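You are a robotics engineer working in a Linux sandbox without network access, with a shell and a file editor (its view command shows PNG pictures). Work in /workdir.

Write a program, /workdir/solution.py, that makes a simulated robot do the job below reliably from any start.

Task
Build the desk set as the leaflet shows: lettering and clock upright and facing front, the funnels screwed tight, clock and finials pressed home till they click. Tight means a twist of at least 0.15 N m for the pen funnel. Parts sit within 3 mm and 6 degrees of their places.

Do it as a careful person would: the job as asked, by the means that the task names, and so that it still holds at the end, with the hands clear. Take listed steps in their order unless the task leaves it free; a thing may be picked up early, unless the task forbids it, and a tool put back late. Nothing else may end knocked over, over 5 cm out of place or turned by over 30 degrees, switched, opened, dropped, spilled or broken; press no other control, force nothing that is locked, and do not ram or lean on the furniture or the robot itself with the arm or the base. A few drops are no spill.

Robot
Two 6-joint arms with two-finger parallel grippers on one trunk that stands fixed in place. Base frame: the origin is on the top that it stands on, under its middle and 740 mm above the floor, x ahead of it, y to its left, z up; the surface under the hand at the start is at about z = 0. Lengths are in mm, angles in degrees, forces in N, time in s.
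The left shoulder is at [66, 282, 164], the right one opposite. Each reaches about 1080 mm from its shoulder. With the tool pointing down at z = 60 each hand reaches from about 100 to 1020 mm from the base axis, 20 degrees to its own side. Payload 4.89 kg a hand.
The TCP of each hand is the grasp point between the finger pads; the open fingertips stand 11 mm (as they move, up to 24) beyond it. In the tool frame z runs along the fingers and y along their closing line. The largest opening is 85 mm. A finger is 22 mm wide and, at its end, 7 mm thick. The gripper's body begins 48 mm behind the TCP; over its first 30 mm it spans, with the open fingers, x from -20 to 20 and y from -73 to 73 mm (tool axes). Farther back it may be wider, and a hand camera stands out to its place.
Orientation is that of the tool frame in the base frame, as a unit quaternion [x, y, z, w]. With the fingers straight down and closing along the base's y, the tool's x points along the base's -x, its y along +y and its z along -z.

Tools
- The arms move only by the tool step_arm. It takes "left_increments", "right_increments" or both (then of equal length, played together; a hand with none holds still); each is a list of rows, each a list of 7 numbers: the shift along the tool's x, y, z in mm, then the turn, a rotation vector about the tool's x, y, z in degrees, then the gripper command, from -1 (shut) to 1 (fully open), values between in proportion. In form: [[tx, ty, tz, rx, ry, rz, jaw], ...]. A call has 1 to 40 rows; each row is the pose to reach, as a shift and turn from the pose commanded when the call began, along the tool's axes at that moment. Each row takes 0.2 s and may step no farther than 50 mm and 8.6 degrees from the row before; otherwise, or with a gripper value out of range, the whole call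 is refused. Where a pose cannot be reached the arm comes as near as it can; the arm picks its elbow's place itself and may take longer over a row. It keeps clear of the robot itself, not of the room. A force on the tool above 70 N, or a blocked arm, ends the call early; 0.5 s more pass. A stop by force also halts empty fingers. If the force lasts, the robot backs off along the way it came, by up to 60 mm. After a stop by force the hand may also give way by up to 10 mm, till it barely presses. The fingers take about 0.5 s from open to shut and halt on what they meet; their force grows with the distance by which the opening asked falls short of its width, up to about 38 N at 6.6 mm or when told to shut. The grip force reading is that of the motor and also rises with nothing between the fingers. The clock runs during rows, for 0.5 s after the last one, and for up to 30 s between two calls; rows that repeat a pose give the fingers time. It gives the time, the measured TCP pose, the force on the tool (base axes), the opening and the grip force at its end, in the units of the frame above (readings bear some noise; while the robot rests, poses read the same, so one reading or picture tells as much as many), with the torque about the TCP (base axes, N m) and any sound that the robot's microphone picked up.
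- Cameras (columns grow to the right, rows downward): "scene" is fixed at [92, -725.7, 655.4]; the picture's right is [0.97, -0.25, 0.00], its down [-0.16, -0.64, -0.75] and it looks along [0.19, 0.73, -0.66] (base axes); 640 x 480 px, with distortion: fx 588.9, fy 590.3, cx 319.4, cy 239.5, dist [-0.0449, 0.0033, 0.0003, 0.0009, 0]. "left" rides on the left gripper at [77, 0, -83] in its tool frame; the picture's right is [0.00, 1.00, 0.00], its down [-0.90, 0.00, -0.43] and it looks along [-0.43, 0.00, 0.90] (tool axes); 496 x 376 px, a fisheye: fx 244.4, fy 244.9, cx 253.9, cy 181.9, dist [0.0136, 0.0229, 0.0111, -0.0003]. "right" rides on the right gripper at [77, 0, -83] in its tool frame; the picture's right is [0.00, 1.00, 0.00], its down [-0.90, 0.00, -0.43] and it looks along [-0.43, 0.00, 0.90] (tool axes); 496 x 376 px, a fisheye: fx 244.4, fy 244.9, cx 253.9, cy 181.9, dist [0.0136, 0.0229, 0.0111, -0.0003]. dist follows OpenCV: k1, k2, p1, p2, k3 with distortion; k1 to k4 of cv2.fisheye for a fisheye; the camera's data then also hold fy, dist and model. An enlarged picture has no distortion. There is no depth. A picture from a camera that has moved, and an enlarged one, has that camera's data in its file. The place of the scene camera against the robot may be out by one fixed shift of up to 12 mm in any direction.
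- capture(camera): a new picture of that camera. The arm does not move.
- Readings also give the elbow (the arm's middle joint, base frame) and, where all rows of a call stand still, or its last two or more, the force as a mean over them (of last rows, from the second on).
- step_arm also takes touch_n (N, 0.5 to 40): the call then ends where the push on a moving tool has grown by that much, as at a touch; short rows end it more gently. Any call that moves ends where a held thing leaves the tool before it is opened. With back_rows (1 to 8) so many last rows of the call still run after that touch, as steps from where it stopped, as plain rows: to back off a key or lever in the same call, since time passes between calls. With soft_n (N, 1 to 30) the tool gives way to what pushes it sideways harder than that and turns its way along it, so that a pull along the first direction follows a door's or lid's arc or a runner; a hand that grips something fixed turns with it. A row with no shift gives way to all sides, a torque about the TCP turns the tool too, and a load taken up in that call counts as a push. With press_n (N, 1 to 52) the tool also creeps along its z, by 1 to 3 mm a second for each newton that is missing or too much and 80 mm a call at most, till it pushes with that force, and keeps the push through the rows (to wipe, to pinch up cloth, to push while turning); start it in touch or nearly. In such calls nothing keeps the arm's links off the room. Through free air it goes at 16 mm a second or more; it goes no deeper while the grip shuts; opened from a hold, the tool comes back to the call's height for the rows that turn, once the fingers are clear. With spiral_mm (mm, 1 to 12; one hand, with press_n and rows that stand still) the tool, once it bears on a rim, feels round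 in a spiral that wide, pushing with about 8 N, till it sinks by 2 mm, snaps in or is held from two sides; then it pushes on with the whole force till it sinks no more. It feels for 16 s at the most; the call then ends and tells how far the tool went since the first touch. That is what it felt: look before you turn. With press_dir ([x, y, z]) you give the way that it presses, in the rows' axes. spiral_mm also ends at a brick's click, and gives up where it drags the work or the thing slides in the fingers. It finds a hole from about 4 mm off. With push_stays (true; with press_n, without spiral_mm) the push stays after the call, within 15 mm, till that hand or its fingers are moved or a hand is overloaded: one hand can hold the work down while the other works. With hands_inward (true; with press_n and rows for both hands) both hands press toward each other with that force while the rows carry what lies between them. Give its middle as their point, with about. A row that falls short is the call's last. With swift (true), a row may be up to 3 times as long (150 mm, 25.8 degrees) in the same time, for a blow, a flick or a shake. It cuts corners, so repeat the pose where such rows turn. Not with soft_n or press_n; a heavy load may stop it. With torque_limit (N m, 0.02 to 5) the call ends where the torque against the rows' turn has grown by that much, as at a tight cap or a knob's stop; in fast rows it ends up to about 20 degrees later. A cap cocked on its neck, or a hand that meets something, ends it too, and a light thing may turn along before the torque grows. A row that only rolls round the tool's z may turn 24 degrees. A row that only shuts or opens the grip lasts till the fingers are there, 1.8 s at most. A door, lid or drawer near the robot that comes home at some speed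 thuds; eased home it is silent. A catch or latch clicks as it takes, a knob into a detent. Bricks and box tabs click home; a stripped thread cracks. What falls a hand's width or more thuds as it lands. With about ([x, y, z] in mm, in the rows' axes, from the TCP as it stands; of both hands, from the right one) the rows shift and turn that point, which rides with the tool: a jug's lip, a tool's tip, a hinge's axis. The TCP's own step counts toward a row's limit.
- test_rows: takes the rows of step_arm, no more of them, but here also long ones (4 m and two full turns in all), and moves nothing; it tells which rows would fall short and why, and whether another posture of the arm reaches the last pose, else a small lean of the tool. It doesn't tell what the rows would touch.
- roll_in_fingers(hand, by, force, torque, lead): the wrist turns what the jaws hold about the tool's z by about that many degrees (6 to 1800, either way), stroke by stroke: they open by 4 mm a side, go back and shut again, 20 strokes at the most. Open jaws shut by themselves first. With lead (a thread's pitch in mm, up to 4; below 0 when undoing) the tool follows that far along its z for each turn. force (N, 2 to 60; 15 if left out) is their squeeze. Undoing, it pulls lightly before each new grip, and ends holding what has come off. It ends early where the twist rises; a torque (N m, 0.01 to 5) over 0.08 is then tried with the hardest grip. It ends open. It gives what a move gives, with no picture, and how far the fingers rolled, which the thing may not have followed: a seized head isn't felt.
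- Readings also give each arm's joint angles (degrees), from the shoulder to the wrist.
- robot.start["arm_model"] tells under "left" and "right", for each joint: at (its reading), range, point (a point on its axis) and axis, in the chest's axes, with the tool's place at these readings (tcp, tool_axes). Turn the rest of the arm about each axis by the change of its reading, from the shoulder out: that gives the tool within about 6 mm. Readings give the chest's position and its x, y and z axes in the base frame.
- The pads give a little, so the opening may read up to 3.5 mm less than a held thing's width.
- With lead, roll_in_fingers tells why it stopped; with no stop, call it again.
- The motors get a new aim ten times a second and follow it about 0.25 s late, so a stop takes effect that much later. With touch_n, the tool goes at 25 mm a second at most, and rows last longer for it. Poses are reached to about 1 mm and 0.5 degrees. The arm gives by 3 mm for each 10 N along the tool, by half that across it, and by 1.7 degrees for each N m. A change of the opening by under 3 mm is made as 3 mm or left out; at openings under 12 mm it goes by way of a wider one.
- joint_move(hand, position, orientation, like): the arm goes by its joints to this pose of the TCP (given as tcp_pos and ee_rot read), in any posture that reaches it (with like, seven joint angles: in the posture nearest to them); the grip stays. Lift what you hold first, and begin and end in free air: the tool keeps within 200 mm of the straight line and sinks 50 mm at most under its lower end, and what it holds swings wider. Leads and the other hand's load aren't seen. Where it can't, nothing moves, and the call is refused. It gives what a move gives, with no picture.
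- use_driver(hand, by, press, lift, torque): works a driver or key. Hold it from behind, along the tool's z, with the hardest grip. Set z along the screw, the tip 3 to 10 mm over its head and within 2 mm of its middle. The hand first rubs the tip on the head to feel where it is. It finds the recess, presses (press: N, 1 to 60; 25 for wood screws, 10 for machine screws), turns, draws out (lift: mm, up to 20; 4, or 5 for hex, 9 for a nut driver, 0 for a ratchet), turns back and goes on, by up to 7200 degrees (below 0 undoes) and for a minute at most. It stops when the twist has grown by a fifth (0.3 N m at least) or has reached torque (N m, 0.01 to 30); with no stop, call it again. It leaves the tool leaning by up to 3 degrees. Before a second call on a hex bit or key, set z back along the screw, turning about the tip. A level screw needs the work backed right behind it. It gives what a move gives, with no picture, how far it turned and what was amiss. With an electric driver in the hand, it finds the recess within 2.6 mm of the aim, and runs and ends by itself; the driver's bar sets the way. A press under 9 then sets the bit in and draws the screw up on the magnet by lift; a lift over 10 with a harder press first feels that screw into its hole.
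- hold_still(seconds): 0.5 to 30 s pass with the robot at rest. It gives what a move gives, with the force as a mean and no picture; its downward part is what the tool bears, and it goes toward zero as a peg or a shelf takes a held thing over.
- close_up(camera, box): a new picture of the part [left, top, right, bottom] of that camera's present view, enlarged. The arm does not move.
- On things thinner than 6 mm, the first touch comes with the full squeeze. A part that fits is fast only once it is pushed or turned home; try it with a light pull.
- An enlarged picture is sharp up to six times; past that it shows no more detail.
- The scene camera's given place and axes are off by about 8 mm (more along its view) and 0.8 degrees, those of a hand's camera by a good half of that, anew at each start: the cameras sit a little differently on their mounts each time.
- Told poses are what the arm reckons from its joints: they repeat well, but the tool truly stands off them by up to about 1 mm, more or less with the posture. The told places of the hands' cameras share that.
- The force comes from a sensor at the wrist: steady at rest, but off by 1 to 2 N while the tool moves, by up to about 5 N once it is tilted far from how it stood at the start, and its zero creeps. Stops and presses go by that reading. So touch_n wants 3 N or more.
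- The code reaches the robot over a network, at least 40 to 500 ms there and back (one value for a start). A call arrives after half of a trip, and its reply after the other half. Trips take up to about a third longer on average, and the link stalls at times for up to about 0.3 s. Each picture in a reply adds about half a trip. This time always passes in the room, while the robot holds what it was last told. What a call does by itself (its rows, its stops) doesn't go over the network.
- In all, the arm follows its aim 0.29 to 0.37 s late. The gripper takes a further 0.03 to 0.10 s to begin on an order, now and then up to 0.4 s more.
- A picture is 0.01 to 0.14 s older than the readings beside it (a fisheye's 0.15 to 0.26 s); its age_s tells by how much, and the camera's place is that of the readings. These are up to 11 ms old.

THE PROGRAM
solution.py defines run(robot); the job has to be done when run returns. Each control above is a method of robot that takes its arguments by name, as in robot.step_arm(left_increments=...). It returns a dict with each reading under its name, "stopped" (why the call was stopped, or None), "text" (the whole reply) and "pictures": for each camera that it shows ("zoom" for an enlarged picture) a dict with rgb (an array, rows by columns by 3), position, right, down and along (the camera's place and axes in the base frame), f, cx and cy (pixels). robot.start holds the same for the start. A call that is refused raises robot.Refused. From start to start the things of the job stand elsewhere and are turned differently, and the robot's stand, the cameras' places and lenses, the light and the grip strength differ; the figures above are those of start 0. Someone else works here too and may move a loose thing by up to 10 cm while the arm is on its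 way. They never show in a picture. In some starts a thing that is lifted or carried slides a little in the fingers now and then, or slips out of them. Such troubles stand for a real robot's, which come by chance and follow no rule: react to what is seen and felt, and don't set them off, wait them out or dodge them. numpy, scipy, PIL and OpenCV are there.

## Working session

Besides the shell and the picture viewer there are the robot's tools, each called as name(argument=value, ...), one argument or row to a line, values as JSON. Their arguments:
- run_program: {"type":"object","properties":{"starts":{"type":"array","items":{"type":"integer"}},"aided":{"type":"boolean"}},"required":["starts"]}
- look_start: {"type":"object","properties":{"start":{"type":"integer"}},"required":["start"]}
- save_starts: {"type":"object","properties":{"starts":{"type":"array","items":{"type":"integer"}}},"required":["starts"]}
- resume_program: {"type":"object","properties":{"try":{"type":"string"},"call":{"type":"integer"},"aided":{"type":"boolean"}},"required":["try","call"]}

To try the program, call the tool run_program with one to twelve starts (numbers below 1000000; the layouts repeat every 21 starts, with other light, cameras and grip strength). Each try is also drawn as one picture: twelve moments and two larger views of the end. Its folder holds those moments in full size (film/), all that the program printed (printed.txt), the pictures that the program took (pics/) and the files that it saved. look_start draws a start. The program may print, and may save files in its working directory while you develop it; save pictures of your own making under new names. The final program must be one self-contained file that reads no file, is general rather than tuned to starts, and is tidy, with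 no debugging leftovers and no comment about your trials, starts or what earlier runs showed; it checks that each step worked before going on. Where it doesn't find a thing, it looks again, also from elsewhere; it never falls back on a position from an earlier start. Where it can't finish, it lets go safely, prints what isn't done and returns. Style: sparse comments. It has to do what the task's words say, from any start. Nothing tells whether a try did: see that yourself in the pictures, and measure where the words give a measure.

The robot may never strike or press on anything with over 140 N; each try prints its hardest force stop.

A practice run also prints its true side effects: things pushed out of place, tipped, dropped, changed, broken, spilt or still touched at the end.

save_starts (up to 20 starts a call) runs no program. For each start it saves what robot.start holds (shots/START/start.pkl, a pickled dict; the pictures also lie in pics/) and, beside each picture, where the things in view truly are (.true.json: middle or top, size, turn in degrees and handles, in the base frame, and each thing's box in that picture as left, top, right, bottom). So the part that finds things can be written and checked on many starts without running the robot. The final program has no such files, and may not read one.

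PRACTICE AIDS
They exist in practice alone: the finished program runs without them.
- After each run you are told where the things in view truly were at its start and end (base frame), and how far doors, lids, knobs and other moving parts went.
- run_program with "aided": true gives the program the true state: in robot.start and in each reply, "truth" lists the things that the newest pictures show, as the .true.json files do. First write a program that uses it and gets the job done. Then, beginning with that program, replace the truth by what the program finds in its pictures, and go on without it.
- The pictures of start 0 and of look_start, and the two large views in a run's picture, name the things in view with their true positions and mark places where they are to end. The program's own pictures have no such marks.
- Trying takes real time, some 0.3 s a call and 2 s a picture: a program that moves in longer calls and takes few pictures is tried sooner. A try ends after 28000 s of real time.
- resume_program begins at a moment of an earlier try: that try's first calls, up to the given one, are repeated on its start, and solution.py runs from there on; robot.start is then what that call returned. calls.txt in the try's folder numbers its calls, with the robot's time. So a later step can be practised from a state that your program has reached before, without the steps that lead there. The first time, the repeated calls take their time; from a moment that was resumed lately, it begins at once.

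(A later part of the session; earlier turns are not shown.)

```bash
cd /workdir; ls; ls dev; wc -l dev/p[0-9]_*.py; grep -v reply runs/015_start3/printed.txt | head -150
```

```text
dev
pics
py
runs
shots
solution.py
start0
tab.py
an4.py
an5.py
build.sh
dims.py
fake.py
load.py
mont.py
ov.py
p0_dbg.py
p1_core.py
p2_arm.py
p3_view.py
p4_kinds.py
p4_sight.py
p4_tfind.py
p5_space.py
p6_plan.py
p7_work.py
tfind.py
tplan.py
tplan2.py
why.py
x1.py
x2.py
x3.py
x4.py
x5.py
x6.py
xlib.py
    9 dev/p0_dbg.py
   88 dev/p1_core.py
  211 dev/p2_arm.py
  102 dev/p3_view.py
  201 dev/p4_kinds.py
  210 dev/p4_sight.py
  224 dev/p4_tfind.py
  170 dev/p5_space.py
  182 dev/p6_plan.py
  389 dev/p7_work.py
 1786 total
  64 lens left 6 [-0.64  0.99  7.9   0.24  0.17  0.48] [134.85 -32.04  -0.37] 86.10715782352801
  99 lens right 6 [-3.52 -0.24 -4.98 -0.18  0.13  0.58] [135.35 -31.51   0.19] 86.2959378542756
  99 found [('base', 135, -32, 20), ('rack', 273, 221, 18), ('sign', 273, 221, 41), ('pillar', 203, 259, 51), ('pillar', 191, 204, 51), ('pen', 350, 237, 81), ('pen', 344, 183, 81), ('board', 313, -234, 6), ("neighbour's work", 324, 664, 18), ("neighbour's work", 300, -476, 18), ('leaflet', 534, -87, 42), ('clock case', 271, 66, 12), ('rosette', 448, -120, 5), ('finial', 243, -264, 24), ('rosette', 263, -365, 4), ('finial', 259, -212, 18), ('funnel', 384, -206, 38), ('funnel', 384, -262, 42), ('clock', 387, 66, 10)] missing []
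 134   examined clock case right [0.97] [-0.24  2.96 -2.28]
 134   marks [ 1.94  0.   -1.54  0.  ]
 134   at [270.68  68.73   9.88] axis [-0.09  1.    0.  ] yaw 5.1 share 0.96 True
 134 clock case right cost 101 tilt 90 to [301.05 -19.35  11.  ]
 146   pre-grasp [-0.14  0.06 -0.63  0.1  -0.09 -0.03] share 0.99
 149   feel None left -0.43 off [ 0.24  0.15  0.42  0.07  0.05 -0.03] F [-0.1  0.3  1.1] 
 151   width 56.0 24.3 F [-0.3 -0.1  1.5]
 154   load [-0.43  0.13 -0.14 -0.05  0.1   0.16] share 0.89 56.0
 157   feel None left 0.03 off [ 0.79  0.13 -0.04  0.01 -0.27 -0.2 ] F [0.3 0.3 0.7] 
 163   examined clock case right [0.91] [ 1.27 -1.27 -1.52]
 163   marks [ 2.01  0.   -1.59  0.  ]
 163   at [287.47  19.85   9.97] axis [-0.34  0.94 -0.  ] yaw 20.1 share 0.86 True
 163 clock case right cost 56 tilt 45 to [286.  -4.   0.]
 168   pre-grasp [ 0.17 -1.1   0.53 -0.15 -0.09  0.01] share 0.96
 172   feel None left -0.01 off [ 0.37 -0.43  0.01 -0.03  0.01  0.11] F [-0.3  0.7 -1.4] 
 173   width 56.0 25.3 F [-0.2  0.6 -0.9]
 185   load [ 8.81  0.48 10.96 -0.76  8.05  0.01] share 0.95 56.0
 188   feel stopped in row 5 (right hand): the force on the tool changed by as much as was asked; the commanded pose now lies on the row's line, as far along as the tool got left 1.38 off [-1.36  0.2  -0.48 -0.01 -0.06  0.13] F [0.  0.3 0.4] 
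 199   examined clock case left [1.0] [-0.17  0.09 -2.73]
 199   marks [ 1.23  0.   -0.65  0.  ]
 199   at [286.24  -4.3   41.18] axis [ 0.   -0.01  1.  ] yaw -160.0 share 1.00 False
 199 clock case left cost 4 tilt 0 to place
 201   pre-grasp [ 0.09  1.14  1.07  0.2  -0.02 -0.01] share 1.00
 205   feel None left -0.37 off [-0.31  0.44  0.36 -0.33  0.01 -0.21] F [-0.9  0.3  0.7] 
 207   width 56.0 24.8 F [-0.1  0.1  0.4]
 212   seat base [-1.31  0.6  -0.4  -0.    0.   -0.4 ] share 0.98
 214   load [-0.29 -0.51  0.15 -0.02  0.47  0.19] share 0.92 56.0
 214   seat base [ 0.92 -0.54 -0.18 -0.01 -0.01  0.07] share 0.98
 216   above [-0.22  0.24 -0.67 -0.02 -0.1   0.29]
 217   above [-0.48 -0.55  1.13  0.1  -0.1   0.29]
 220   feel stopped in row 12 (left hand): the force on the tool changed by as much as was asked; the commanded pose now lies on the row's line, as far along as the tool got left 9.08 off [-0.56 -0.15 -9.07 -0.02 -0.1  -0.29] F [-2.2  0.7  0.7] 
 223   verify [-1.48 -0.44  3.09] tilt 0.8 share 0.90
 238   examined clock right [0.86] [-0.26  1.42 -0.46]
 238   at [386.38  67.33   8.95] axis [-0. -0.  1.] yaw 60.6 share 0.99 True
 238 clock right cost 12 tilt 42 to place
 243   pre-grasp [ 0.5  -0.01  0.12 -0.08 -0.02  0.12] share 1.00
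 247   feel None left -0.12 off [ 0.02  0.28  0.12 -0.11  0.1   0.12] F [-2.   1.  -0.7] 
 248   width 44.8 25.1 F [-2.1  0.7 -0.6]
 255   seat clock case [ 0.63 -1.76 -0.09 -1.73 -0.06  0.2 ] share 0.84
 256   load [ 0.32  0.14 -0.38  1.12 -0.07 -0.63] share 0.75 44.8
 256   seat clock case [-0.18 -0.15  0.45 -0.1   0.02  0.35] share 0.84
 257   above [-0.18  0.41  0.01  0.33  0.01 -0.13]
 258   above [0.03 0.22 0.5  0.04 0.02 0.37]
 260   feel stopped in row 8 (right hand): the force on the tool changed by as much as was asked; the commanded pose now lies on the row's line, as far along as the tool got left 4.64 off [ 2.15 -0.3  -4.44 -0.35  0.03  0.04] F [ 4.7 -0.3  5.1] 
 279   feel None left -0.24 off [ 0.26  0.34  0.24 -0.11  0.37 -0.05] F [-0.5  0.   0.6] 
 280   pinch 42.0 0.1 [-0.6  0.3  0.9] 
 282   pinch 38.0 0.1 [-0.5  0.1  0.6] 
 283   pinch 34.8 0.0 [-0.6  0.2  0.7] 
 284   pinch 32.0 0.0 [-0.2  0.3  0.5] 
 286   pinch 21.6 24.3 [-7.9  0.2  0.3] 
 290   verify [ 0.19 -0.38 -0.14] tilt 1.5 share 0.00
 306   examined pillar right [0.58] [ 2.91 -0.99 -1.01]
 306   marks [ 0.83 -0.74 -0.41  0.85]
 316   marks [ 0.54  1.22 -0.99 -0.88]
 331   marks [ 2.18 -1.41 -0.75  0.49]
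 331   at [194.17 204.15  49.91] axis [0. 0. 1.] yaw -97.9 share 0.85 False
 331 pillar right cost 7 tilt 0 to place
 336   pre-grasp [ 0.01  0.03  0.48  0.02 -0.02  0.01] share 0.86
 340   feel None left -0.13 off [-0.03 -0.51  0.12  0.17  0.44  0.34] F [ 0.  -0.2  0.7] 
 342   width 14.0 24.8 F [-1.2 -0.1  0. ]
 352   seat base [ 1.12 -0.73 -0.13  0.   -0.    0.42] share 0.99
 353   load [-0.04  0.14 -0.98  0.57  0.38  0.37] share 0.75 14.0
 353   seat base [ 0.83 -0.17 -0.05  0.01  0.   -0.15] share 0.99
 355   above [-0.1   0.43 -0.02  0.02  0.26  0.17]
 356   above [-0.1   0.32  0.48  0.01 -0.22 -0.32]
 358   feel stopped in row 6 (right hand): the force on the tool changed by as much as was asked; the commanded pose now lies on the row's line, as far along as the tool got left 19.52 off [ -0.13  -0.1  -19.53   0.17  -0.23   0.17] F [-0.4  0.   0.9] 
 360   verify [-0.04  3.72  9.31] tilt 5.3 share 0.43
 369   examined pillar right [0.91] [-0.58  0.06 -0.63]
 369   marks [ 2.07  0.22 -0.36 -0.33]
 369   at [201.98 258.86  49.95] axis [0.   0.02 1.  ] yaw -98.1 share 0.93 False
 369 pillar right cost 6 tilt 0 to place
 371   pre-grasp [-0.53 -0.    0.52 -0.   -0.06  0.04] share 0.95
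 375   feel None left -0.28 off [-0.61 -0.14  0.27  0.11 -0.12  0.02] F [0.1 0.1 0.5] 
 376   width 14.0 24.5 F [-0.8 -0.1  0.4]
 380   seat base [-2.42  0.39  0.51 -0.01 -0.01  0.24] share 1.00
 381   load [ 0.02  0.15 -0.67  0.02  0.89  0.07] share 0.88 14.0
 381   seat base [-0.38 -0.04  0.4   0.   -0.   -0.08] share 0.88
 382   above [ 0.18  0.01 -0.78 -0.27  0.19 -0.29]
 383   above [0.01 0.13 0.13 0.23 0.18 0.19]
 387   feel stopped in row 14 (right hand): the force on the tool changed by as much as was asked; the commanded pose now lies on the row's line, as far along as the tool got left 7.78 off [-0.73  0.52 -7.76 -0.28 -0.29  0.12] F [-0.1 -0.4  1.3] 
 390   verify [-0.19 -1.59  1.89] tilt 3.7 share 0.73
 396   examined sign right [0.75] [-2.52  0.58 -0.04]
 396   marks [3.39 2.1 ]
 396   at [270.34 221.83  40.99] axis [-0. -0.  1.] yaw -98.0 share 0.74 False
 396 sign right cost 7 tilt 0 to place
 401   pre-grasp [-0.25  0.42 -0.06  0.58  0.38  0.21] share 0.76
 404   feel None left -0.69 off [-0.29 -0.19  0.69  0.1  -0.2  -0.27] F [0.2 0.2 0.5] 
 406   width 2.0 18.8 F [ 1.  -0.2  0.2]
 416   seat pillar [ 5.03  0.77 -0.64  0.74  0.26  1.94] share 0.67
 416   seat pillar [ 0.05  0.32  0.02 -0.07  0.1  -0.51] share 0.72
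 417   seat pillar [ 0.07  0.83 -0.06  0.77 -0.09  0.1 ] share 0.41
 417   seat pillar [-1.31 -0.58 -1.12 -0.03 -0.45  0.27] share 0.80
 418   above [ 0.21  0.3  -0.58 -0.31  0.37 -0.04]
 419   above [ 0.63  0.56 -1.48  0.09  0.28 -0.04]
 423   feel stopped in row 16 (right hand): the force on the tool changed by as much as was asked; the commanded pose now lies on the row's line, as far along as the tool got left 26.17 off [ -0.74   0.02 -26.19  -0.17  -0.44   0.03] F [ 0.  -0.6  1.5] 
 426   verify [ 0.71  0.39 19.19] tilt 1.7 share 0.83
 444   examined finial left [0.98] [ 1.24  0.27 -2.49]
 444   at [ 244.27 -264.08   21.15] axis [0.01 0.02 1.  ] yaw 7.3 share 0.98 False
 444 finial left cost 56 tilt 35 to [ 130. -238.    0.]
 448   pre-grasp [-0.12 -0.11  2.48  0.81 -0.59  1.46] share 1.00
 450   feel None left 0.47 off [ 0.33 -0.43 -0.49  0.01  0.05 -0.01] F [0.4 0.2 0.4] 
 452   width 14.8 24.7 F [ 0.  -0.5  0.4]
 457   load [-0.07 -0.43 -1.33 -0.32 -1.57  0.21] share 0.68 14.8
 460   feel None left 0.94 off [ 0.05  0.02 -1.19  0.19  0.03 -0.07] F [0.4 0.  1.9] 
 479   examined finial left [0.99] [ 1.32  0.22 -0.78]
 479   at [ 130.78 -237.67   12.12] axis [-0. -0.  1.] yaw -3.3 share 0.99 True
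 479 finial left cost 5 tilt 0 to place
 481   pre-grasp [-0.24  0.07 -0.09  0.07 -0.13  0.26] share 0.99
 485   feel None left 0.10 off [-0.46  0.59 -0.09 -0.04  0.13 -0.  ] F [-0.4  0.2  0.1] 
 486   width 15.9 24.8 F [-0.4  0.   0.3]
 490   seat pillar [-3.51  0.72  0.29  0.93  0.76 -0.52] share 0.81
 491   load [ 0.3  -0.43 -0.67  0.33 -4.31  0.02] share 0.73 15.9
 491   seat pillar [ 1.32 -4.71 -1.74 -4.11 -0.02  0.68] share 0.76
 492   above [ 0.02 -0.31  0.64 -0.12  0.21  0.31]
 494   above [ 0.   -0.25 -0.26 -0.1   0.21 -0.2 ]
 496   feel None left 1.95 off [-0.44  0.35 -1.99  0.16 -0.04 -0.19] F [-0.4 -1.5  3.7] 
 498   press None [-0.33  0.81 -0.88  0.02 -0.25 -0.19] [-1.3 -0.1 14.9]  h: 10.8
right_grasp_force: 0.2
right_joint angles: [94.8, -38.2, 0.0, 100.1, 62.0, 89.8, -0.3]
right_elbow: [75.2, -682.0, 497.9]
left joints allow a turn about the tool's z of: [110.0, -230.0]
chest position: [-0.2, -0.1, 164.1]
chest axes: [[1.0, 0.0, 0.0001], [0.0, 1.0, 0.0], [-0.0001, 0.0, 1.0]]
 500   press None [ 0.29  1.42  6.39  0.07 -0.35 -0.19] [-3.   5.1 29.8]  
right_grasp_force: 0.1
right_joint angles: [94.8, -38.2, 0.0, 100.1, 62.0, 89.8, -0.3]
right_elbow: [75.2, -682.0, 497.9]
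left joints allow a turn about the tool's z of: [110.0, -230.0]
chest position: [-0.2, -0.1, 164.1]
chest axes: [[1.0, 0.0, 0.0002], [0.0, 1.0, -0.0001], [-0.0002, 0.0001, 1.0]]
 503   verify [ 1.41  0.09 -7.4 ] tilt 0.4 share 0.00
 508   examined finial left [0.99, 1.0, 1.0, 1.0] [0.23 0.88 0.54]
 508   at [ 258.78 -210.78   19.21] axis [-0.31  0.95 -0.05] yaw 108.3 share 1.00 True
 508 finial left cost 71 tilt 55 to [286. -82.   0.]
 512   pre-grasp [-1.1   0.4  -0.   -0.04 -0.23  0.  ] share 1.00
 515   feel None left 1.47 off [-0.37 -0.17 -1.46 -0.22  0.3   0.14] F [-2.3  2.5  2.4] 
 517   width 0.0 20.3 F [-1.9  1.2 -0.8]
Traceback (most recent call last):
  File "solution.py", line 1784, in run
    step(cell, place)
    ~~~~^^^^^^^^^^^^^
  File "solution.py", line 1771, in step
    take(cell, move, thing, views)
```

```bash
cd /workdir; cat dev/p0_dbg.py dev/p1_core.py dev/p2_arm.py
```

```text
import pickle, time  # dbg
import numpy as np  # dbg
np.set_printoptions(precision=2, suppress=True, linewidth=200)  # dbg
SAVED, CLOCKS = {}, []  # dbg
def log(*a): print('%4.0f' % CLOCKS[-1] if CLOCKS else '', *a)  # dbg
def keep(v, name, things=()):  # dbg
    import cv2  # dbg
    SAVED['%03d %s' % (len(SAVED), name)] = dict(png=cv2.imencode('.png', v.rgb)[1], f=v.f, centre=v.centre, tool=v.tool, width=v.width, name=v.hand.name, lens=v.hand.lens, white=v.hand.white,  # dbg
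        things=[(t.kind.name, t.pose_in(v).copy(), t.sunk, t.holder is v.hand) for t in things])  # dbg
"""Builds the desk set in the leaflet's order with two arms, guided by the hand cameras."""
import itertools

import cv2
import numpy as np
from scipy.optimize import least_squares
from scipy.spatial.transform import Rotation

X, Y, Z = np.eye(3)


class Trouble(Exception):
    """A step did not work; the caller may try it again."""


# ---------------------------------------------------------------- frames

def frame(p=(0, 0, 0), R=np.eye(3)):
    T = np.eye(4)
    T[:3, :3], T[:3, 3] = R, p
    return T


def shift(x=0.0, y=0.0, z=0.0):
    return frame((x, y, z))


def turn(axis, degrees):
    return frame(R=cv2.Rodrigues(np.asarray(axis, float) * np.radians(degrees))[0])


def inv(T):
    return frame(-T[:3, :3].T @ T[:3, 3], T[:3, :3].T)


def apply(T, points):
    return np.asarray(points, float) @ T[:3, :3].T + T[:3, 3]


def unit(v):
    return v / (np.linalg.norm(v, axis=-1, keepdims=True) + 1e-12)


def rotvec(R):
    return np.degrees(Rotation.from_matrix(R[:3, :3]).as_rotvec())


def twist(v):
    """The frame with shift v[:3] and rotation vector v[3:] (degrees)."""
    return frame(v[:3], turn(v[3:], 1)[:3, :3])


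def untwist(T):
    return np.r_[T[:3, 3], rotvec(T)]


def moved(T, v):
    return frame(T[:3, 3] + v, T[:3, :3])


def yaw_of(T):
    return np.degrees(np.arctan2(T[1, 0], T[0, 0]))


def angle_between(a, b):
    return np.degrees(np.arccos(np.clip(unit(a) @ unit(b), -1, 1)))


def wrap(degrees, period=360):
    return (degrees + period / 2) % period - period / 2


def heading(degrees):
    return np.array([np.cos(np.radians(degrees)), np.sin(np.radians(degrees)), 0])


def upright(p, yaw=0.0):
    return frame(p) @ turn(Z, yaw)


DOWN = turn(Y, 180)


def line(A, B, step=45.0, degrees=7.5):
    """Poses from A (left out) to B, no farther apart than the given steps."""
    v = untwist(inv(A) @ B)
    n = int(np.ceil(max(np.linalg.norm(v[:3]) / step, np.linalg.norm(v[3:]) / degrees, 1)))
    return [A @ twist(v * k / n) for k in range(1, n + 1)]


# ---------------------------------------------------------------- arm model

OPEN = 85.0
JOINT_RANGE = np.array([[-165, 165], [-90, 107], [12, 161], [-61, 268], [12, 165], [-172, 172]], float)
LENS = frame((76.7, 0, -82.9), np.c_[[0, 1, 0], [-0.9027, 0, -0.4302], [-0.4302, 0, 0.9027]])
LENS[:3, :3] = Rotation.from_matrix(LENS[:3, :3]).as_matrix()


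def tip(width):
    """How far the fingertips stand beyond the TCP at this opening."""
    return np.sqrt(57.15 ** 2 - (width / 2 - 5.7) ** 2) - 32.7


def beads(a, b, radius, n):
    return np.c_[np.linspace(a, b, n), np.full(n, radius)]


def finger_beads(width):
    """Spheres that fill both fingers and their links, in the tool frame."""
    y, t = width / 2, tip(width)
    knuckle = np.array([0, y + 22.5 + 31 * (1 - width / OPEN) * (1 - 0.1 * width / OPEN) - 4, t - 95 + 6 * (1 - width / OPEN)])
    side = [beads((x, y + 3.6, t - 3.6), (x, y + 3.6, t - 35), 3.6, 8) for x in (-7.4, 0, 7.4)]
    side += [beads((x, y + 1, t - 1.4), (x, y + 4, t - 1.4), 1.0, 2) for x in (-8.6, 8.6)]
    side += [beads((0, y + 5.5, t - 12), (0, y + 6, t - 36), 5.5, 5)]
    for x in (-7, 7):
        side += [beads((x, y + 8, t - 45), (x, y + 25, t - 50), 7.5, 3),
                 beads((x, y + 25, t - 50), knuckle + (x, 0, 0), 7.5, 6),
                 beads((x * 1.8, y + 6, t - 47), (x * 1.8, 13, -77), 7, 6)]
    side = np.vstack(side)
    return np.vstack([side, side * [1, -1, 1, 1]])


PALM = np.vstack([beads((0, 0, -66), (0, 0, -66), 20, 1), beads((0, -26, -84), (0, 26, -84), 22, 4),
                  beads((0, 0, -118), (0, 0, -150), 43, 3), beads((-41, 0, -90), (-41, 0, -108), 20, 2),
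                  beads((82, -3, -96), (82, 3, -96), 22, 2), beads((45, 0, -118), (66, 0, -108), 13, 3)])


def link_beads():
    """Spheres round the arm as weights on its foot, elbow, wrist and four axes, with their radii."""
    foot, elbow, wrist, up, n, a, z = np.eye(7)
    w = wrist + 134 * n
    upper = [beads(foot - 160 * up, foot - 160 * up, 77, 1), beads(foot - 110 * up, foot + 10 * up, 62, 4),
             beads(foot + 50 * n, foot + 155 * n, 63, 4), beads(foot + 138 * n, elbow + 138 * n, 53, 12)]
    fore = [beads(elbow + 150 * n, elbow + 10 * n, 62, 4), beads(elbow + 7 * n, wrist + 7 * n, 44, 12)]
    hand = [beads(wrist - 10 * n, w, 45, 5), beads(w - 25 * a, w + 100 * a, 45, 5),
            beads(w + 100 * a - 25 * z, w + 100 * a + 90 * z, 44, 5)]
    return np.vstack(upper + fore + hand)


LINKS = link_beads()
UPPER, FORE, WRIST = slice(0, 21), slice(21, 37), slice(37, 52)


def dot(a, b):
    return np.sum(a * b, axis=-1, keepdims=True)


def level_axes(q1):
    return (np.concatenate(v, -1) for v in ([np.cos(q1), np.sin(q1), 0 * q1], [-np.sin(q1), np.cos(q1), 0 * q1]))


class Arm:
    """Kinematics of one arm, for single poses or stacks; the left arm is the right one's mirror image."""

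    def __init__(self, foot):
        self.foot = np.array([foot[0], -abs(foot[1]), 164.0])
        self.mirror = np.array([1, -np.sign(foot[1]), 1.0])

    def chain(self, q):
        q1, q2, q3, q4, q5, q6 = np.split(np.radians(q), 6, axis=-1)
        u, n = level_axes(q1)
        elbow = self.foot + 425 * (np.sin(q2) * u + np.cos(q2) * Z)
        wrist = elbow + 392 * (np.sin(q2 + q3) * u + np.cos(q2 + q3) * Z)
        pitch = q2 + q3 - q4
        a = np.cos(pitch) * u - np.sin(pitch) * Z
        z = -np.sin(q5) * (np.cos(pitch) * Z + np.sin(pitch) * u) + np.cos(q5) * n
        x = -a * np.cos(q6) - np.cross(z, a) * np.sin(q6)
        return np.stack([self.foot + 0 * n, elbow, wrist, Z + 0 * n, n, a, z, x], -2) * self.mirror

    def pose(self, q):
        _, _, wrist, _, n, a, z, x = np.moveaxis(self.chain(q), -2, 0)
        T = np.zeros(x.shape[:-1] + (4, 4))
        T[..., :3, :], T[..., 3, 3] = np.stack([x, np.cross(z, x), z, wrist + 134 * n + 100 * a + 242 * z], -1), 1
        return T

    def joints(self, T):
        """The elbow-up joint angles for tool poses; NaN where they are out of range."""
        x, z = T[..., :3, 0] * self.mirror, T[..., :3, 2] * self.mirror
        w = T[..., :3, 3] * self.mirror - 242 * z - self.foot
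        reach = np.maximum(np.hypot(w[..., :1], w[..., 1:2]), 135)
        q1 = np.arctan2(w[..., 1:2], w[..., :1]) - np.arcsin(134 / reach)
        u, n = level_axes(q1)
        a = unit(np.cross(z, n))
        r, h = dot(w - 100 * a, u), dot(w - 100 * a, Z)
        bend = np.clip((r * r + h * h - 425 ** 2 - 392 ** 2) / (2 * 425 * 392), -1, 1)
        q3 = np.arccos(bend)
        q2 = np.arctan2(r, h) - np.arctan2(392 * np.sin(q3), 425 + 392 * bend)
        q = np.degrees(np.concatenate([q1, q2, q3, q2 + q3 - np.arctan2(-dot(a, Z), dot(a, u)),
                                       np.arccos(np.clip(dot(z, n), -1, 1)),
                                       np.arctan2(-dot(x, np.cross(z, a)), -dot(x, a))], -1))
        q[..., 0], q[..., 3] = wrap(q[..., 0]), wrap(q[..., 3] - 103) + 103
        fine = np.all((q >= JOINT_RANGE[:, 0]) & (q <= JOINT_RANGE[:, 1]), axis=-1, keepdims=True) & (reach > 150)
        return np.where(fine, q, np.nan)

    def links(self, q):
        return with_radii(LINKS[:, :7] @ self.chain(q)[..., :7, :], LINKS[:, 7])


def with_radii(centres, radii):
    return np.concatenate([centres, np.broadcast_to(radii[:, None], centres.shape[:-1] + (1,))], -1)


def carried(T, spheres):
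    return with_radii(spheres[:, :3] @ np.swapaxes(T[..., :3, :3], -1, -2) + T[..., None, :3, 3], spheres[:, 3])


def gap_between(a, b):
    """The least distance between two sets of spheres, or between each pair of two stacks of sets."""
    p, q = a[..., :3], np.swapaxes(b[..., :3], -1, -2)
    d = np.sqrt(np.abs(dot(p, p) + np.sum(q * q, axis=-2, keepdims=True) - 2 * p @ q))
    return (d - a[..., 3:] - b[..., None, :, 3]).min((-1, -2))


def block(low, high, T=np.eye(4)):
    low, high = np.array(low, float), np.array(high, float)
    return T @ frame((low + high) / 2), (high - low) / 2


def rod(radius, low, high, x=0.0, y=0.0):
    return shift(x, y, (low + high) / 2), np.array([radius, (high - low) / 2])


def block_gap(blocks, spheres, far=60.0):
    """The least distance, up to far, from blocks and rods to a set of spheres or to each set of a stack."""
    flat = spheres.reshape(-1, 4)
    centres, least = np.ascontiguousarray(flat[:, :3].T), np.full(len(flat), far)
    low, high = (flat[:, :3] - flat[:, 3:]).min(0) - far, (flat[:, :3] + flat[:, 3:]).max(0) + far
    for T, half in blocks:
        extent = np.abs(T[:3, :3]) @ half[[0, -2, -1]]
        if np.all((T[:3, 3] + extent > low) & (T[:3, 3] - extent < high)):
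            d = np.abs(T[:3, :3].T @ (centres - T[:3, 3:]))
            d = (d if len(half) == 3 else np.array([np.hypot(d[0], d[1]), d[2]])) - half[:, None]
            distance = np.sqrt((np.maximum(d, 0) ** 2).sum(0)) + np.minimum(d.max(0), 0)
            least = np.minimum(least, distance - flat[:, 3])
    return least.reshape(spheres.shape[:-1]).min(-1)


TRUNK = [block((-50, -50, 0), (50, 50, 92)), block((-130, -28, 85), (68, 28, 114)),
         block((-26, -26, 0), (26, 26, 1100), shift(z=100) @ turn(Y, -15))]
TABLE = block((-2000, -2000, -500), (2000, 2000, 0))


class Hand:
    """One arm's controls and readings."""

    def __init__(self, robot, name):
        self.robot, self.name = robot, name
        self.arm = Arm(robot.start['arm_model'][name]['point'][0])
        self.optics = robot.start['pictures'][name]
        self.reply, self.sounds = robot.start, ''
        self.lens, self.mounts, self.white = LENS.copy(), [], None
        self.asked, self.held = OPEN, None

    def read(self, what):
        return np.array(self.reply[f'{self.name}_{what}'], float)

    @property
    def T(self):
        return frame(self.read('tcp_pos'), Rotation.from_quat(self.read('ee_rot')).as_matrix())

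    @property
    def width(self):
        return float(self.read('gripper_width'))

    @property
    def q(self):
        return np.delete(self.read('joint angles'), 2)

    def rows(self, poses, width):
        jaw, here = float(np.clip(width / 42.5 - 1, -1, 1)), inv(self.T)
        return {f'{self.name}_increments': [[*map(float, untwist(here @ P)), jaw] for P in poses]}

    def note(self, reply):
        self.reply = reply
        CLOCKS.append(reply['t'])  # dbg
        for k in set(reply) - set(self.robot.start) - {'stopped'}: log('    reply', k, str(reply[k])[:150])  # dbg
        self.sounds += ' '.join(str(v) for k, v in reply.items() if 'sound' in k or 'hear' in k)
        return reply['stopped'] or next((k for k in reply if 'out of reach' in k), None)

    def play(self, poses, width=None, **options):
        """Runs through the poses; returns why it stopped early, or None."""
        self.asked = self.asked if width is None else width
        while poses:
            poses = [P for A, B in zip([self.T, *poses], poses) for P in line(A, B, 48.0, 7.6)]
            n, here = 1, inv(self.T)
            while n < min(40, len(poses)) and np.linalg.norm(rotvec(here @ poses[n])) < 95:
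                n += 1
            why = self.note(self.robot.step_arm(**self.rows(poses[:n], self.asked), **options))
            if why:
                return why
            poses = poses[n:]
        return None

    def move(self, goal, width=None, step=44.0, **options):
        return self.play(line(self.T, goal, step), width, **options)

    def jaws(self, width):
        self.play([self.T] * 3, width)
        return self.width
```

```bash
cd /workdir; cat dev/p3_view.py dev/p4_kinds.py
```

```text
# ---------------------------------------------------------------- pictures

PLAIN, GOLD, WOOD, RED, GREEN, DARK, PALE, SLATE = range(8)


def ramp(value, low, high):
    return np.clip((value - low) / (high - low), 0, 1)


def table_colour(views):
    """The colour of the bare table, which fills most of these views."""
    pixels = np.vstack([v.rgb[::6, ::6].reshape(-1, 3) for v in views]).astype(float) + 1
    light = pixels.sum(1)
    pixels = pixels[light > np.percentile(light, 45)]
    return np.median(pixels / pixels[:, 1:2], axis=0) * np.median(pixels[:, 1])


class View:
    """An enlarged, undistorted picture with the pose of the tool that took it."""

    def __init__(self, picture, hand):
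        self.rgb, self.f = picture['rgb'], picture['f']
        self.centre = np.array([picture['cx'], picture['cy']])
        axes = Rotation.from_matrix(np.c_[picture['right'], picture['down'], picture['along']]).as_matrix()
        told = frame(picture['position'], axes)
        hand.mounts.append(untwist(inv(hand.T @ LENS) @ told))
        self.tool = told @ inv(LENS @ twist(np.mean(hand.mounts[:18], axis=0)))
        self.hand, self.width = hand, hand.width
        self.masks = {}

    @property
    def camera(self):
        return self.tool @ self.hand.lens

    def project(self, points, camera=None):
        c = apply(inv(self.camera if camera is None else camera), points)
        return self.centre + self.f * c[..., :2] / np.maximum(c[..., 2:], 1.0)

    def rays(self, uv):
        d = (np.asarray(uv, float) - self.centre) / self.f
        return unit(np.concatenate([d, np.ones(d.shape[:-1] + (1,))], -1) @ self.camera[:3, :3].T)

    def on_level(self, uv, z):
        d, o = self.rays(uv), self.camera[:3, 3]
        return o + d * (z - o[2]) / np.minimum(d[..., 2:], -1e-3)

    def scale(self, point):
        """Pixels to the millimetre at this point."""
        return self.f / max(apply(inv(self.camera), point)[2], 20)

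    def shows(self, point, margin=0):
        uv = self.project(point)
        return np.all((uv > margin) & (uv < np.array(self.rgb.shape[1::-1]) - margin))

    @property
    def balanced(self):
        if 'rgb' not in self.masks:
            self.masks['rgb'] = cv2.GaussianBlur(self.rgb / self.hand.white, (0, 0), 0.8).astype(np.float32)
        return self.masks['rgb']

    def mask(self, colour):
        """How much each pixel looks like this colour, from 0 to 255."""
        if colour not in self.masks:
            r, g, b = np.moveaxis(self.balanced + 0.05, 2, 0)
            warm, yellow, light = np.log(r / g), np.log(g / b), np.maximum(r, g) - 0.05
            gold = ramp(yellow - 1.3 * np.maximum(np.abs(warm - 0.07) - 0.07, 0), 0.07, 0.22)
            soft = {GOLD: gold,
                    WOOD: ramp(warm, 0.06, 0.17) * ramp(yellow, 0.01, 0.08) * (1 - gold),
                    RED: ramp(warm - yellow, 0.3, 0.65),
                    GREEN: ramp(-warm, 0.08, 0.24) * ramp(yellow, -0.02, 0.06),
                    DARK: ramp(-np.log(light + 0.02), 0.95, 1.35) * ramp(np.abs(warm), 0.3, 0.15),
                    PALE: ramp(np.minimum(g, b), 0.55, 0.95) * ramp(yellow, 0.3, 0.15),
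                    SLATE: ramp(-yellow, 0.025, 0.065) * ramp(light, 0.95, 0.75) * ramp(np.abs(warm), 0.2, 0.12)}
            self.masks.update({k: np.uint8(255 * m) for k, m in soft.items()})
        return self.masks[colour]

    @property
    def fingers(self):
        if 'fingers' not in self.masks:
            self.masks['fingers'] = cover = np.zeros(self.rgb.shape[:2], np.uint8)
            spheres = carried(self.tool, finger_beads(self.width))
            for uv, bead in zip(self.project(spheres[:, :3]), spheres):
                cv2.circle(cover, np.int32(uv).tolist(), int((bead[3] + 1.2) * self.scale(bead[:3])), 1, -1)
        return self.masks['fingers']


def snap(hand, points=None, box=None):
    """Takes a close-up that holds all the points, or the given box of the hand camera's picture."""
    optics = hand.optics
    rows, columns = optics['rgb'].shape[:2]
    if box is None:
        c = apply(inv(hand.T @ hand.lens), points)
        angle = np.arctan2(np.hypot(c[:, 0], c[:, 1]), c[:, 2])
        angle = angle * (1 + sum(k * angle ** (2 * i + 2) for i, k in enumerate(optics['dist'])))
        uv = [optics['cx'], optics['cy']] + optics['f'] * angle[:, None] * unit(c[:, :2])
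        half = min(max(np.ptp(uv, axis=0).max() / 2, 36), rows / 2 - 1)
        middle = np.clip((uv.min(0) + uv.max(0)) / 2, half, [columns - 1 - half, rows - 1 - half])
        box = np.r_[middle - half, middle + half]
    picture = hand.robot.close_up(camera=hand.name, box=[int(v) for v in box])['pictures']['zoom']
    return View(picture, hand)


# ---------------------------------------------------------------- the things
# A part's origin is the middle of its foot, z is up and -y is its front. The clock's z points out of its dial.

class Piece:
    """A convex part of a thing, or with a face a flat mark on it. Higher layers are drawn later."""

    def __init__(self, colour, points, layer=0, face=None, trust=1.0, against=None):
        self.colour, self.points, self.layer, self.face = colour, np.array(points, float), layer, face
        self.middle, self.trust, self.against = self.points.mean(0), trust, against


def lathe(*profile, sides=40):
    rim = np.array([heading(a) for a in np.arange(sides) * 360 / sides])
    return np.vstack([r * rim + z * Z for r, z in profile])


def ball(radius, z):
    return lathe(*[(radius * np.cos(a), z + radius * np.sin(a)) for a in np.linspace(-1.5, 1.5, 17)], sides=28)


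def cuboid(low, high):
    return np.unique(np.array(list(itertools.product(*zip(low, high))), float), axis=0)


def plate(x, y, z, half_x, half_y):
    return cuboid((x - half_x, y - half_y, z), (x + half_x, y + half_y, z))


class Grip:
    """The tool's pose in a part's frame: the fingers close across the point, and their tips stand beyond it."""

    def __init__(self, point, width, beyond, roll, tilt=0, aside=0.0, cost=0.0):
        self.tool = frame(point) @ turn(Z, roll) @ turn(Y, tilt) @ DOWN @ shift(aside, 0, beyond - tip(width))
        self.width, self.cost = width, cost


def corner_grip(point, width, roll, tilt, cost=0.0):
    """A slanting grip with the rounded corner of each pad that leads down the part's axis centred on the point."""
    return Grip(point, width, 4, roll, tilt, 7 * np.sign(tilt), cost)


def slantwise(width, heights, depths, rolls=(0, 180, 10, 190, -10, 170), cost=0.0):
    """Grips that suit a part both lying and standing."""
    return [Grip((0, 0, z), width, beyond, roll, tilt,
                 cost=cost + abs(z - heights[0]) / 3 + 2 * (depths[0] - beyond) + abs(wrap(roll, 90)) / 2)
            for z in heights for beyond in depths for roll in rolls for tilt in (35, 45, 55, -35, -45)]


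def crosswise(width, heights, depths, rolls=(0, 180, 10, 190, -10, 170)):
    """Grips that carry a lying part as it lies."""
    return [Grip((0, 0, z), width, beyond, roll, side * tilt,
                 cost=abs(z - heights[0]) / 2 + 2 * (depths[0] - beyond) + abs(wrap(roll, 90)) / 2 + abs(tilt - 90) / 4)
            for z in heights for beyond in depths for roll in rolls for side in (1, -1) for tilt in (90, 70, 110, 130)]


def leaning(z, width, tilts):
    """Grips on a standing round part that has no room straight above it."""
    return [corner_grip((0, 0, z), width, roll, tilt, abs(tilt) / 5) for roll in range(0, 360, 20) for tilt in tilts]


def endwise(middle, length, depths):
    """Grips on both ends of a lying part."""
    grips = [Grip((0, 0, 0), length, beyond, roll, cost=15 - beyond) for beyond in depths for roll in (90, 270)]
    for grip in grips:
        grip.tool = shift(z=middle) @ turn(Y, 90) @ grip.tool
    return grips


class Kind:
    """What a thing looks like, the room it takes, how it may rest, and how it is held to fit it or to turn it."""

    def __init__(self, name, colours, pieces, blocks=None, ups=(Z,), twins=(), grips=(), turning=(), fixture=False):
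        self.name, self.colours, self.pieces, self.fixture = name, colours, pieces, fixture
        self.points = np.vstack([p.points for p in pieces])
        self.low, self.high = self.points.min(0), self.points.max(0)
        self.middle, self.radius = (self.low + self.high) / 2, np.linalg.norm(self.high - self.low) / 2
        self.blocks = blocks or [block(self.low, self.high)]
        self.round = len(self.blocks[0][1]) == 2
        self.rests = [self.resting(unit(np.array(up, float))) for up in ups]
        self.twins = [frame(self.middle) @ R @ frame(-self.middle) for R in (np.eye(4), *twins)]
        self.grips, self.turning = list(grips), list(turning)
        grid = [np.linspace(a + 2, b - 2, int((b - a) / 14) + 2) for a, b in zip(self.low, self.high)]
        self.beads = np.array([(*p, 2.0) for p in itertools.product(*grid)])

    def resting(self, up):
        """The pose on the level z = 0 with this direction of the part upward and its middle over the origin."""
        R = turn(unit(np.cross(up, Z)) if abs(up[2]) < 0.999 else Y, angle_between(up, Z))
        return moved(R, np.r_[-apply(R, self.middle)[:2], -apply(R, self.points)[:, 2].min()])


class Thing:
    def __init__(self, kind, T, sunk=-50.0, seat=None):
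        self.kind, self.T, self.sunk, self.seat = kind, T, sunk, seat
        self.holder, self.settled = None, False

    @property
    def middle(self):
        return apply(self.T, self.kind.middle)

    def pose_in(self, view):
        return view.tool @ self.holder.held.pose if self.holder is view.hand else self.T

    def middle_in(self, view):
        return apply(self.pose_in(view), self.kind.middle)

    def blocks(self):
        return [(self.T @ T, half) for T, half in self.kind.blocks]


def socket(x, y, half_x, half_y):
    return [Piece(GOLD, plate(x, y, TOP, half_x + 1.15, half_y + 1.15), 1, Z),
            Piece(PLAIN, plate(x, y, TOP, half_x, half_y), 2, Z, against=GOLD)]


def slab(half_x, half_y, top):
    return [Piece(SLATE, cuboid((-half_x, -half_y, 0), (half_x, half_y, top)), trust=0.5),
            Piece(SLATE, plate(0, 0, top, half_x, half_y), 1, Z)]


TOP, SOCKET_DEPTH, STUD_TOP = 22.0, 14.0, 39.0
CASE_AT, PILLARS_AT, STUDS_AT = (0, 26), [(-46, -34), (46, -34)], [(-88, 18), (88, 18)]
RACK_TOP, BOARD_TOP = 36.0, 12.0
ANY_ROLL, SQUARE = range(0, 360, 15), range(0, 360, 90)
HALF_TURNS = [turn(axis, 180) for axis in (X, Y, Z)]

FRAMES = socket(*CASE_AT, 29.4, 12.4) + socket(*PILLARS_AT[0], 8.17, 8.17) + socket(*PILLARS_AT[1], 8.17, 8.17)
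SOCKETS = Kind('sockets', (GOLD, None), FRAMES, fixture=True)
BASE = Kind('base', (GREEN, None),
            [Piece(GREEN, cuboid((-120, -58, 0), (120, 58, TOP)), trust=0.3), *FRAMES,
             *[Piece(PLAIN, lathe((3, TOP), (3, 37.8), (1.8, STUD_TOP)) + (*at, 0), 3, against=GREEN) for at in STUDS_AT]],
            [block((-120, -58, 0), (120, 58, TOP)), *[rod(3, TOP, STUD_TOP, *at) for at in STUDS_AT]], fixture=True)
RACK = Kind('rack', (SLATE, None), slab(55, 100, RACK_TOP), fixture=True)
BOARD = Kind('board', (SLATE, None), slab(55, 100, BOARD_TOP),
             [block((-55, -100, 0), (55, 100, BOARD_TOP)),
              *[rod(2.5, 0, top, x, y) for x in (-28, 28) for y, top in ((-70, 16), (0, 20), (70, 22))]], fixture=True)
NEXT_DOOR = Kind("neighbour's work", (SLATE, None), slab(105, 50, 37),
                 [block((-120, -58, 0), (120, 70, 38)), block((-110, -38, 0), (110, 70, 120)), block((-130, 55, 0), (200, 600, 170)),
                  block((-25, -45, 0), (310, 600, 12), shift(150) @ turn(Y, -60)), block((230, -45, 0), (400, 600, 200))],
                 fixture=True)
LEAFLET = Kind('leaflet', (GREEN, None),
               [Piece(GREEN, apply(shift(y=-96.5) @ turn(X, 60), cuboid((58.5, 15.3, 0), (196.7, 81.9, 0))))],
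               [block((-213, 0, -12), (213, 310, 3), shift(y=-96.5) @ turn(X, 60)),
                block((-213, -35, 0), (213, 100, 105)), block((-213, 20, 0), (213, 100, 205))], fixture=True)

CASE = Kind('clock case', (WOOD, None),
            [Piece(WOOD, cuboid((-28, -11, 0), (28, 11, 88))),
             Piece(WOOD, apply(shift(0, -11, 60) @ turn(X, 90), lathe((18.6, 0))), 1, -Y)],
            ups=(-Y, Z, X), twins=HALF_TURNS,
            grips=[Grip((0, 0, 66), 56, 6, roll) for roll in (90, 270)],
            turning=slantwise(56, (56,), (3,), (90, 270)) + crosswise(56, (44, 28, 60), (7,), (90, 270))
            + slantwise(22, (50,), (14,), (0, 180)))
CLOCK = Kind('clock', (GOLD, PALE),
             [Piece(DARK, lathe((17.5, 0), (18.5, 1), (18.5, 7.5)), trust=0.3),
              Piece(GOLD, lathe((22.5, 7.5), (22.5, 14.8), (21, 17))),
              Piece(PALE, lathe((19, 17)), 1, Z, against=GOLD),
              Piece(RED, [(0, 9.9, 17), (-3, 17.1, 17), (3, 17.1, 17)], 2, Z, trust=2)],
             [rod(22.5, 0, 17)],
             grips=[corner_grip((0, 0, 12.4), 45, 90 + roll, tilt, abs(tilt - 50) / 5 + abs(roll) / 4)
                    for roll in (0, 25, -25, 50, -50) for tilt in (35, 42, 50, 57, 63)],
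             turning=[Grip((0, 0, 12), 45, 8, roll) for roll in ANY_ROLL] + leaning(6, 45, (20, -20, 35)))
PILLAR = Kind('pillar', (GOLD, None),
              [Piece(GOLD, cuboid((-6.9, -6.9, 0), (6.9, 6.9, 52))),
               Piece(GOLD, plate(4.95, 0, 52, 1.95, 1.38), 1, Z),
               Piece(GOLD, cuboid((6.9, -1.38, 18), (6.9, 1.38, 52)), 1, X, trust=0.5),
               Piece(GOLD, lathe((2.8, 52), (2.8, 56.2), (1.55, 58)), 2)],
              [block((-7, -7, 0), (7, 7, 52)), rod(2.8, 52, 58)],
              ups=(Z, X), twins=[turn(Z, a) for a in (90, 180, 270)],
              grips=[Grip((0, 0, 42), 14, 10, roll, cost=2 * (roll % 180 > 0)) for roll in SQUARE],
              turning=slantwise(14, (32,), (-0.5,), SQUARE) + crosswise(14, (27, 14, 40), (5,), SQUARE))
SIGN = Kind('sign', (DARK, None),
            [Piece(PLAIN, cuboid((-42.5, -1, 0), (42.5, 1, 34))),
             Piece(DARK, cuboid((-42.5, -1, 0), (42.5, -1, 34)), 1, -Y),
             Piece(PLAIN, plate(0, 0, 34, 42.5, 1), 2, Z)],
            ups=(-Y,), twins=[turn(Z, 180)],
            grips=[Grip((0, 0, 26), 2, 9, roll) for roll in (0, 180)])
FINIAL = Kind('finial', (GOLD, None),
              [Piece(GOLD, lathe((8, 0), (8, 8.85), (3.6, 11.3))), Piece(GOLD, ball(7.45, 17.4))],
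              [rod(8, 0, 25)], ups=(Z, (1, 0, -0.05)),
              grips=[Grip((0, 0, 6), 16, 4, roll) for roll in ANY_ROLL],
              turning=slantwise(16, (14.5,), (0, -2.5)) + crosswise(16, (11, 3, 20), (5.5, 2.5))
              + endwise(12.4, 25, (5.5, 2.5)) + leaning(6, 16, (20, -20, 35)))
ROSETTE = Kind('rosette', (GOLD, None),
               [Piece(GOLD, lathe((16, 0), (16, 6), (10, 8), (3.5, 9))), Piece(GOLD, lathe((3.46, 9)), 1, Z, trust=0.5)],
               [rod(16, 0, 9)], ups=(Z, (0.67, 0, 0.74)),
               grips=[Grip((0, 0, 4), 32, 3, roll) for roll in ANY_ROLL],
               turning=leaning(5.2, 32, (15, -15, 30, -30, 42, -42)))
FUNNEL = Kind('funnel', (DARK, GOLD),
              [Piece(DARK, lathe((9.2, 0), (11.57, 55.2))), Piece(GOLD, lathe((12, 55.2), (12, 60))),
               Piece(DARK, lathe((10.2, 60)), 1, Z, against=GOLD)],
              [rod(12, 0, 60)], ups=(Z, (1, 0, 0.045), (1, 0, 0.3), (1, 0, -0.2)),
              grips=[Grip((0, 0, 50), 24, 12, roll) for roll in ANY_ROLL],
              turning=slantwise(22, (40, 50, 28), (2, -1.5)) + crosswise(22, (36, 48, 22, 12), (7, 3.5))
              + endwise(30, 60, (7, 2)) + leaning(42, 24, (20, -20, 35)))
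PEN = Kind('pen', (RED, None),
           [Piece(GOLD, lathe((0.6, 0), (4.4, 14))), Piece(RED, lathe((4.4, 14), (5.2, 30), (5.2, 68))),
            Piece(GOLD, lathe((5.7, 68), (5.7, 72.5))), Piece(RED, lathe((5.2, 72.5), (2.7, 148), (1.2, 150)))],
           [rod(5.7, 0, 150)], ups=((1, 0, 0.0),),
           grips=[Grip((0, 0, 112), 8, 12, roll) for roll in ANY_ROLL] + slantwise(10, (92,), (-2.5,), (0, 180), 20),
           turning=crosswise(11, (70, 45, 95), (4,)))
```

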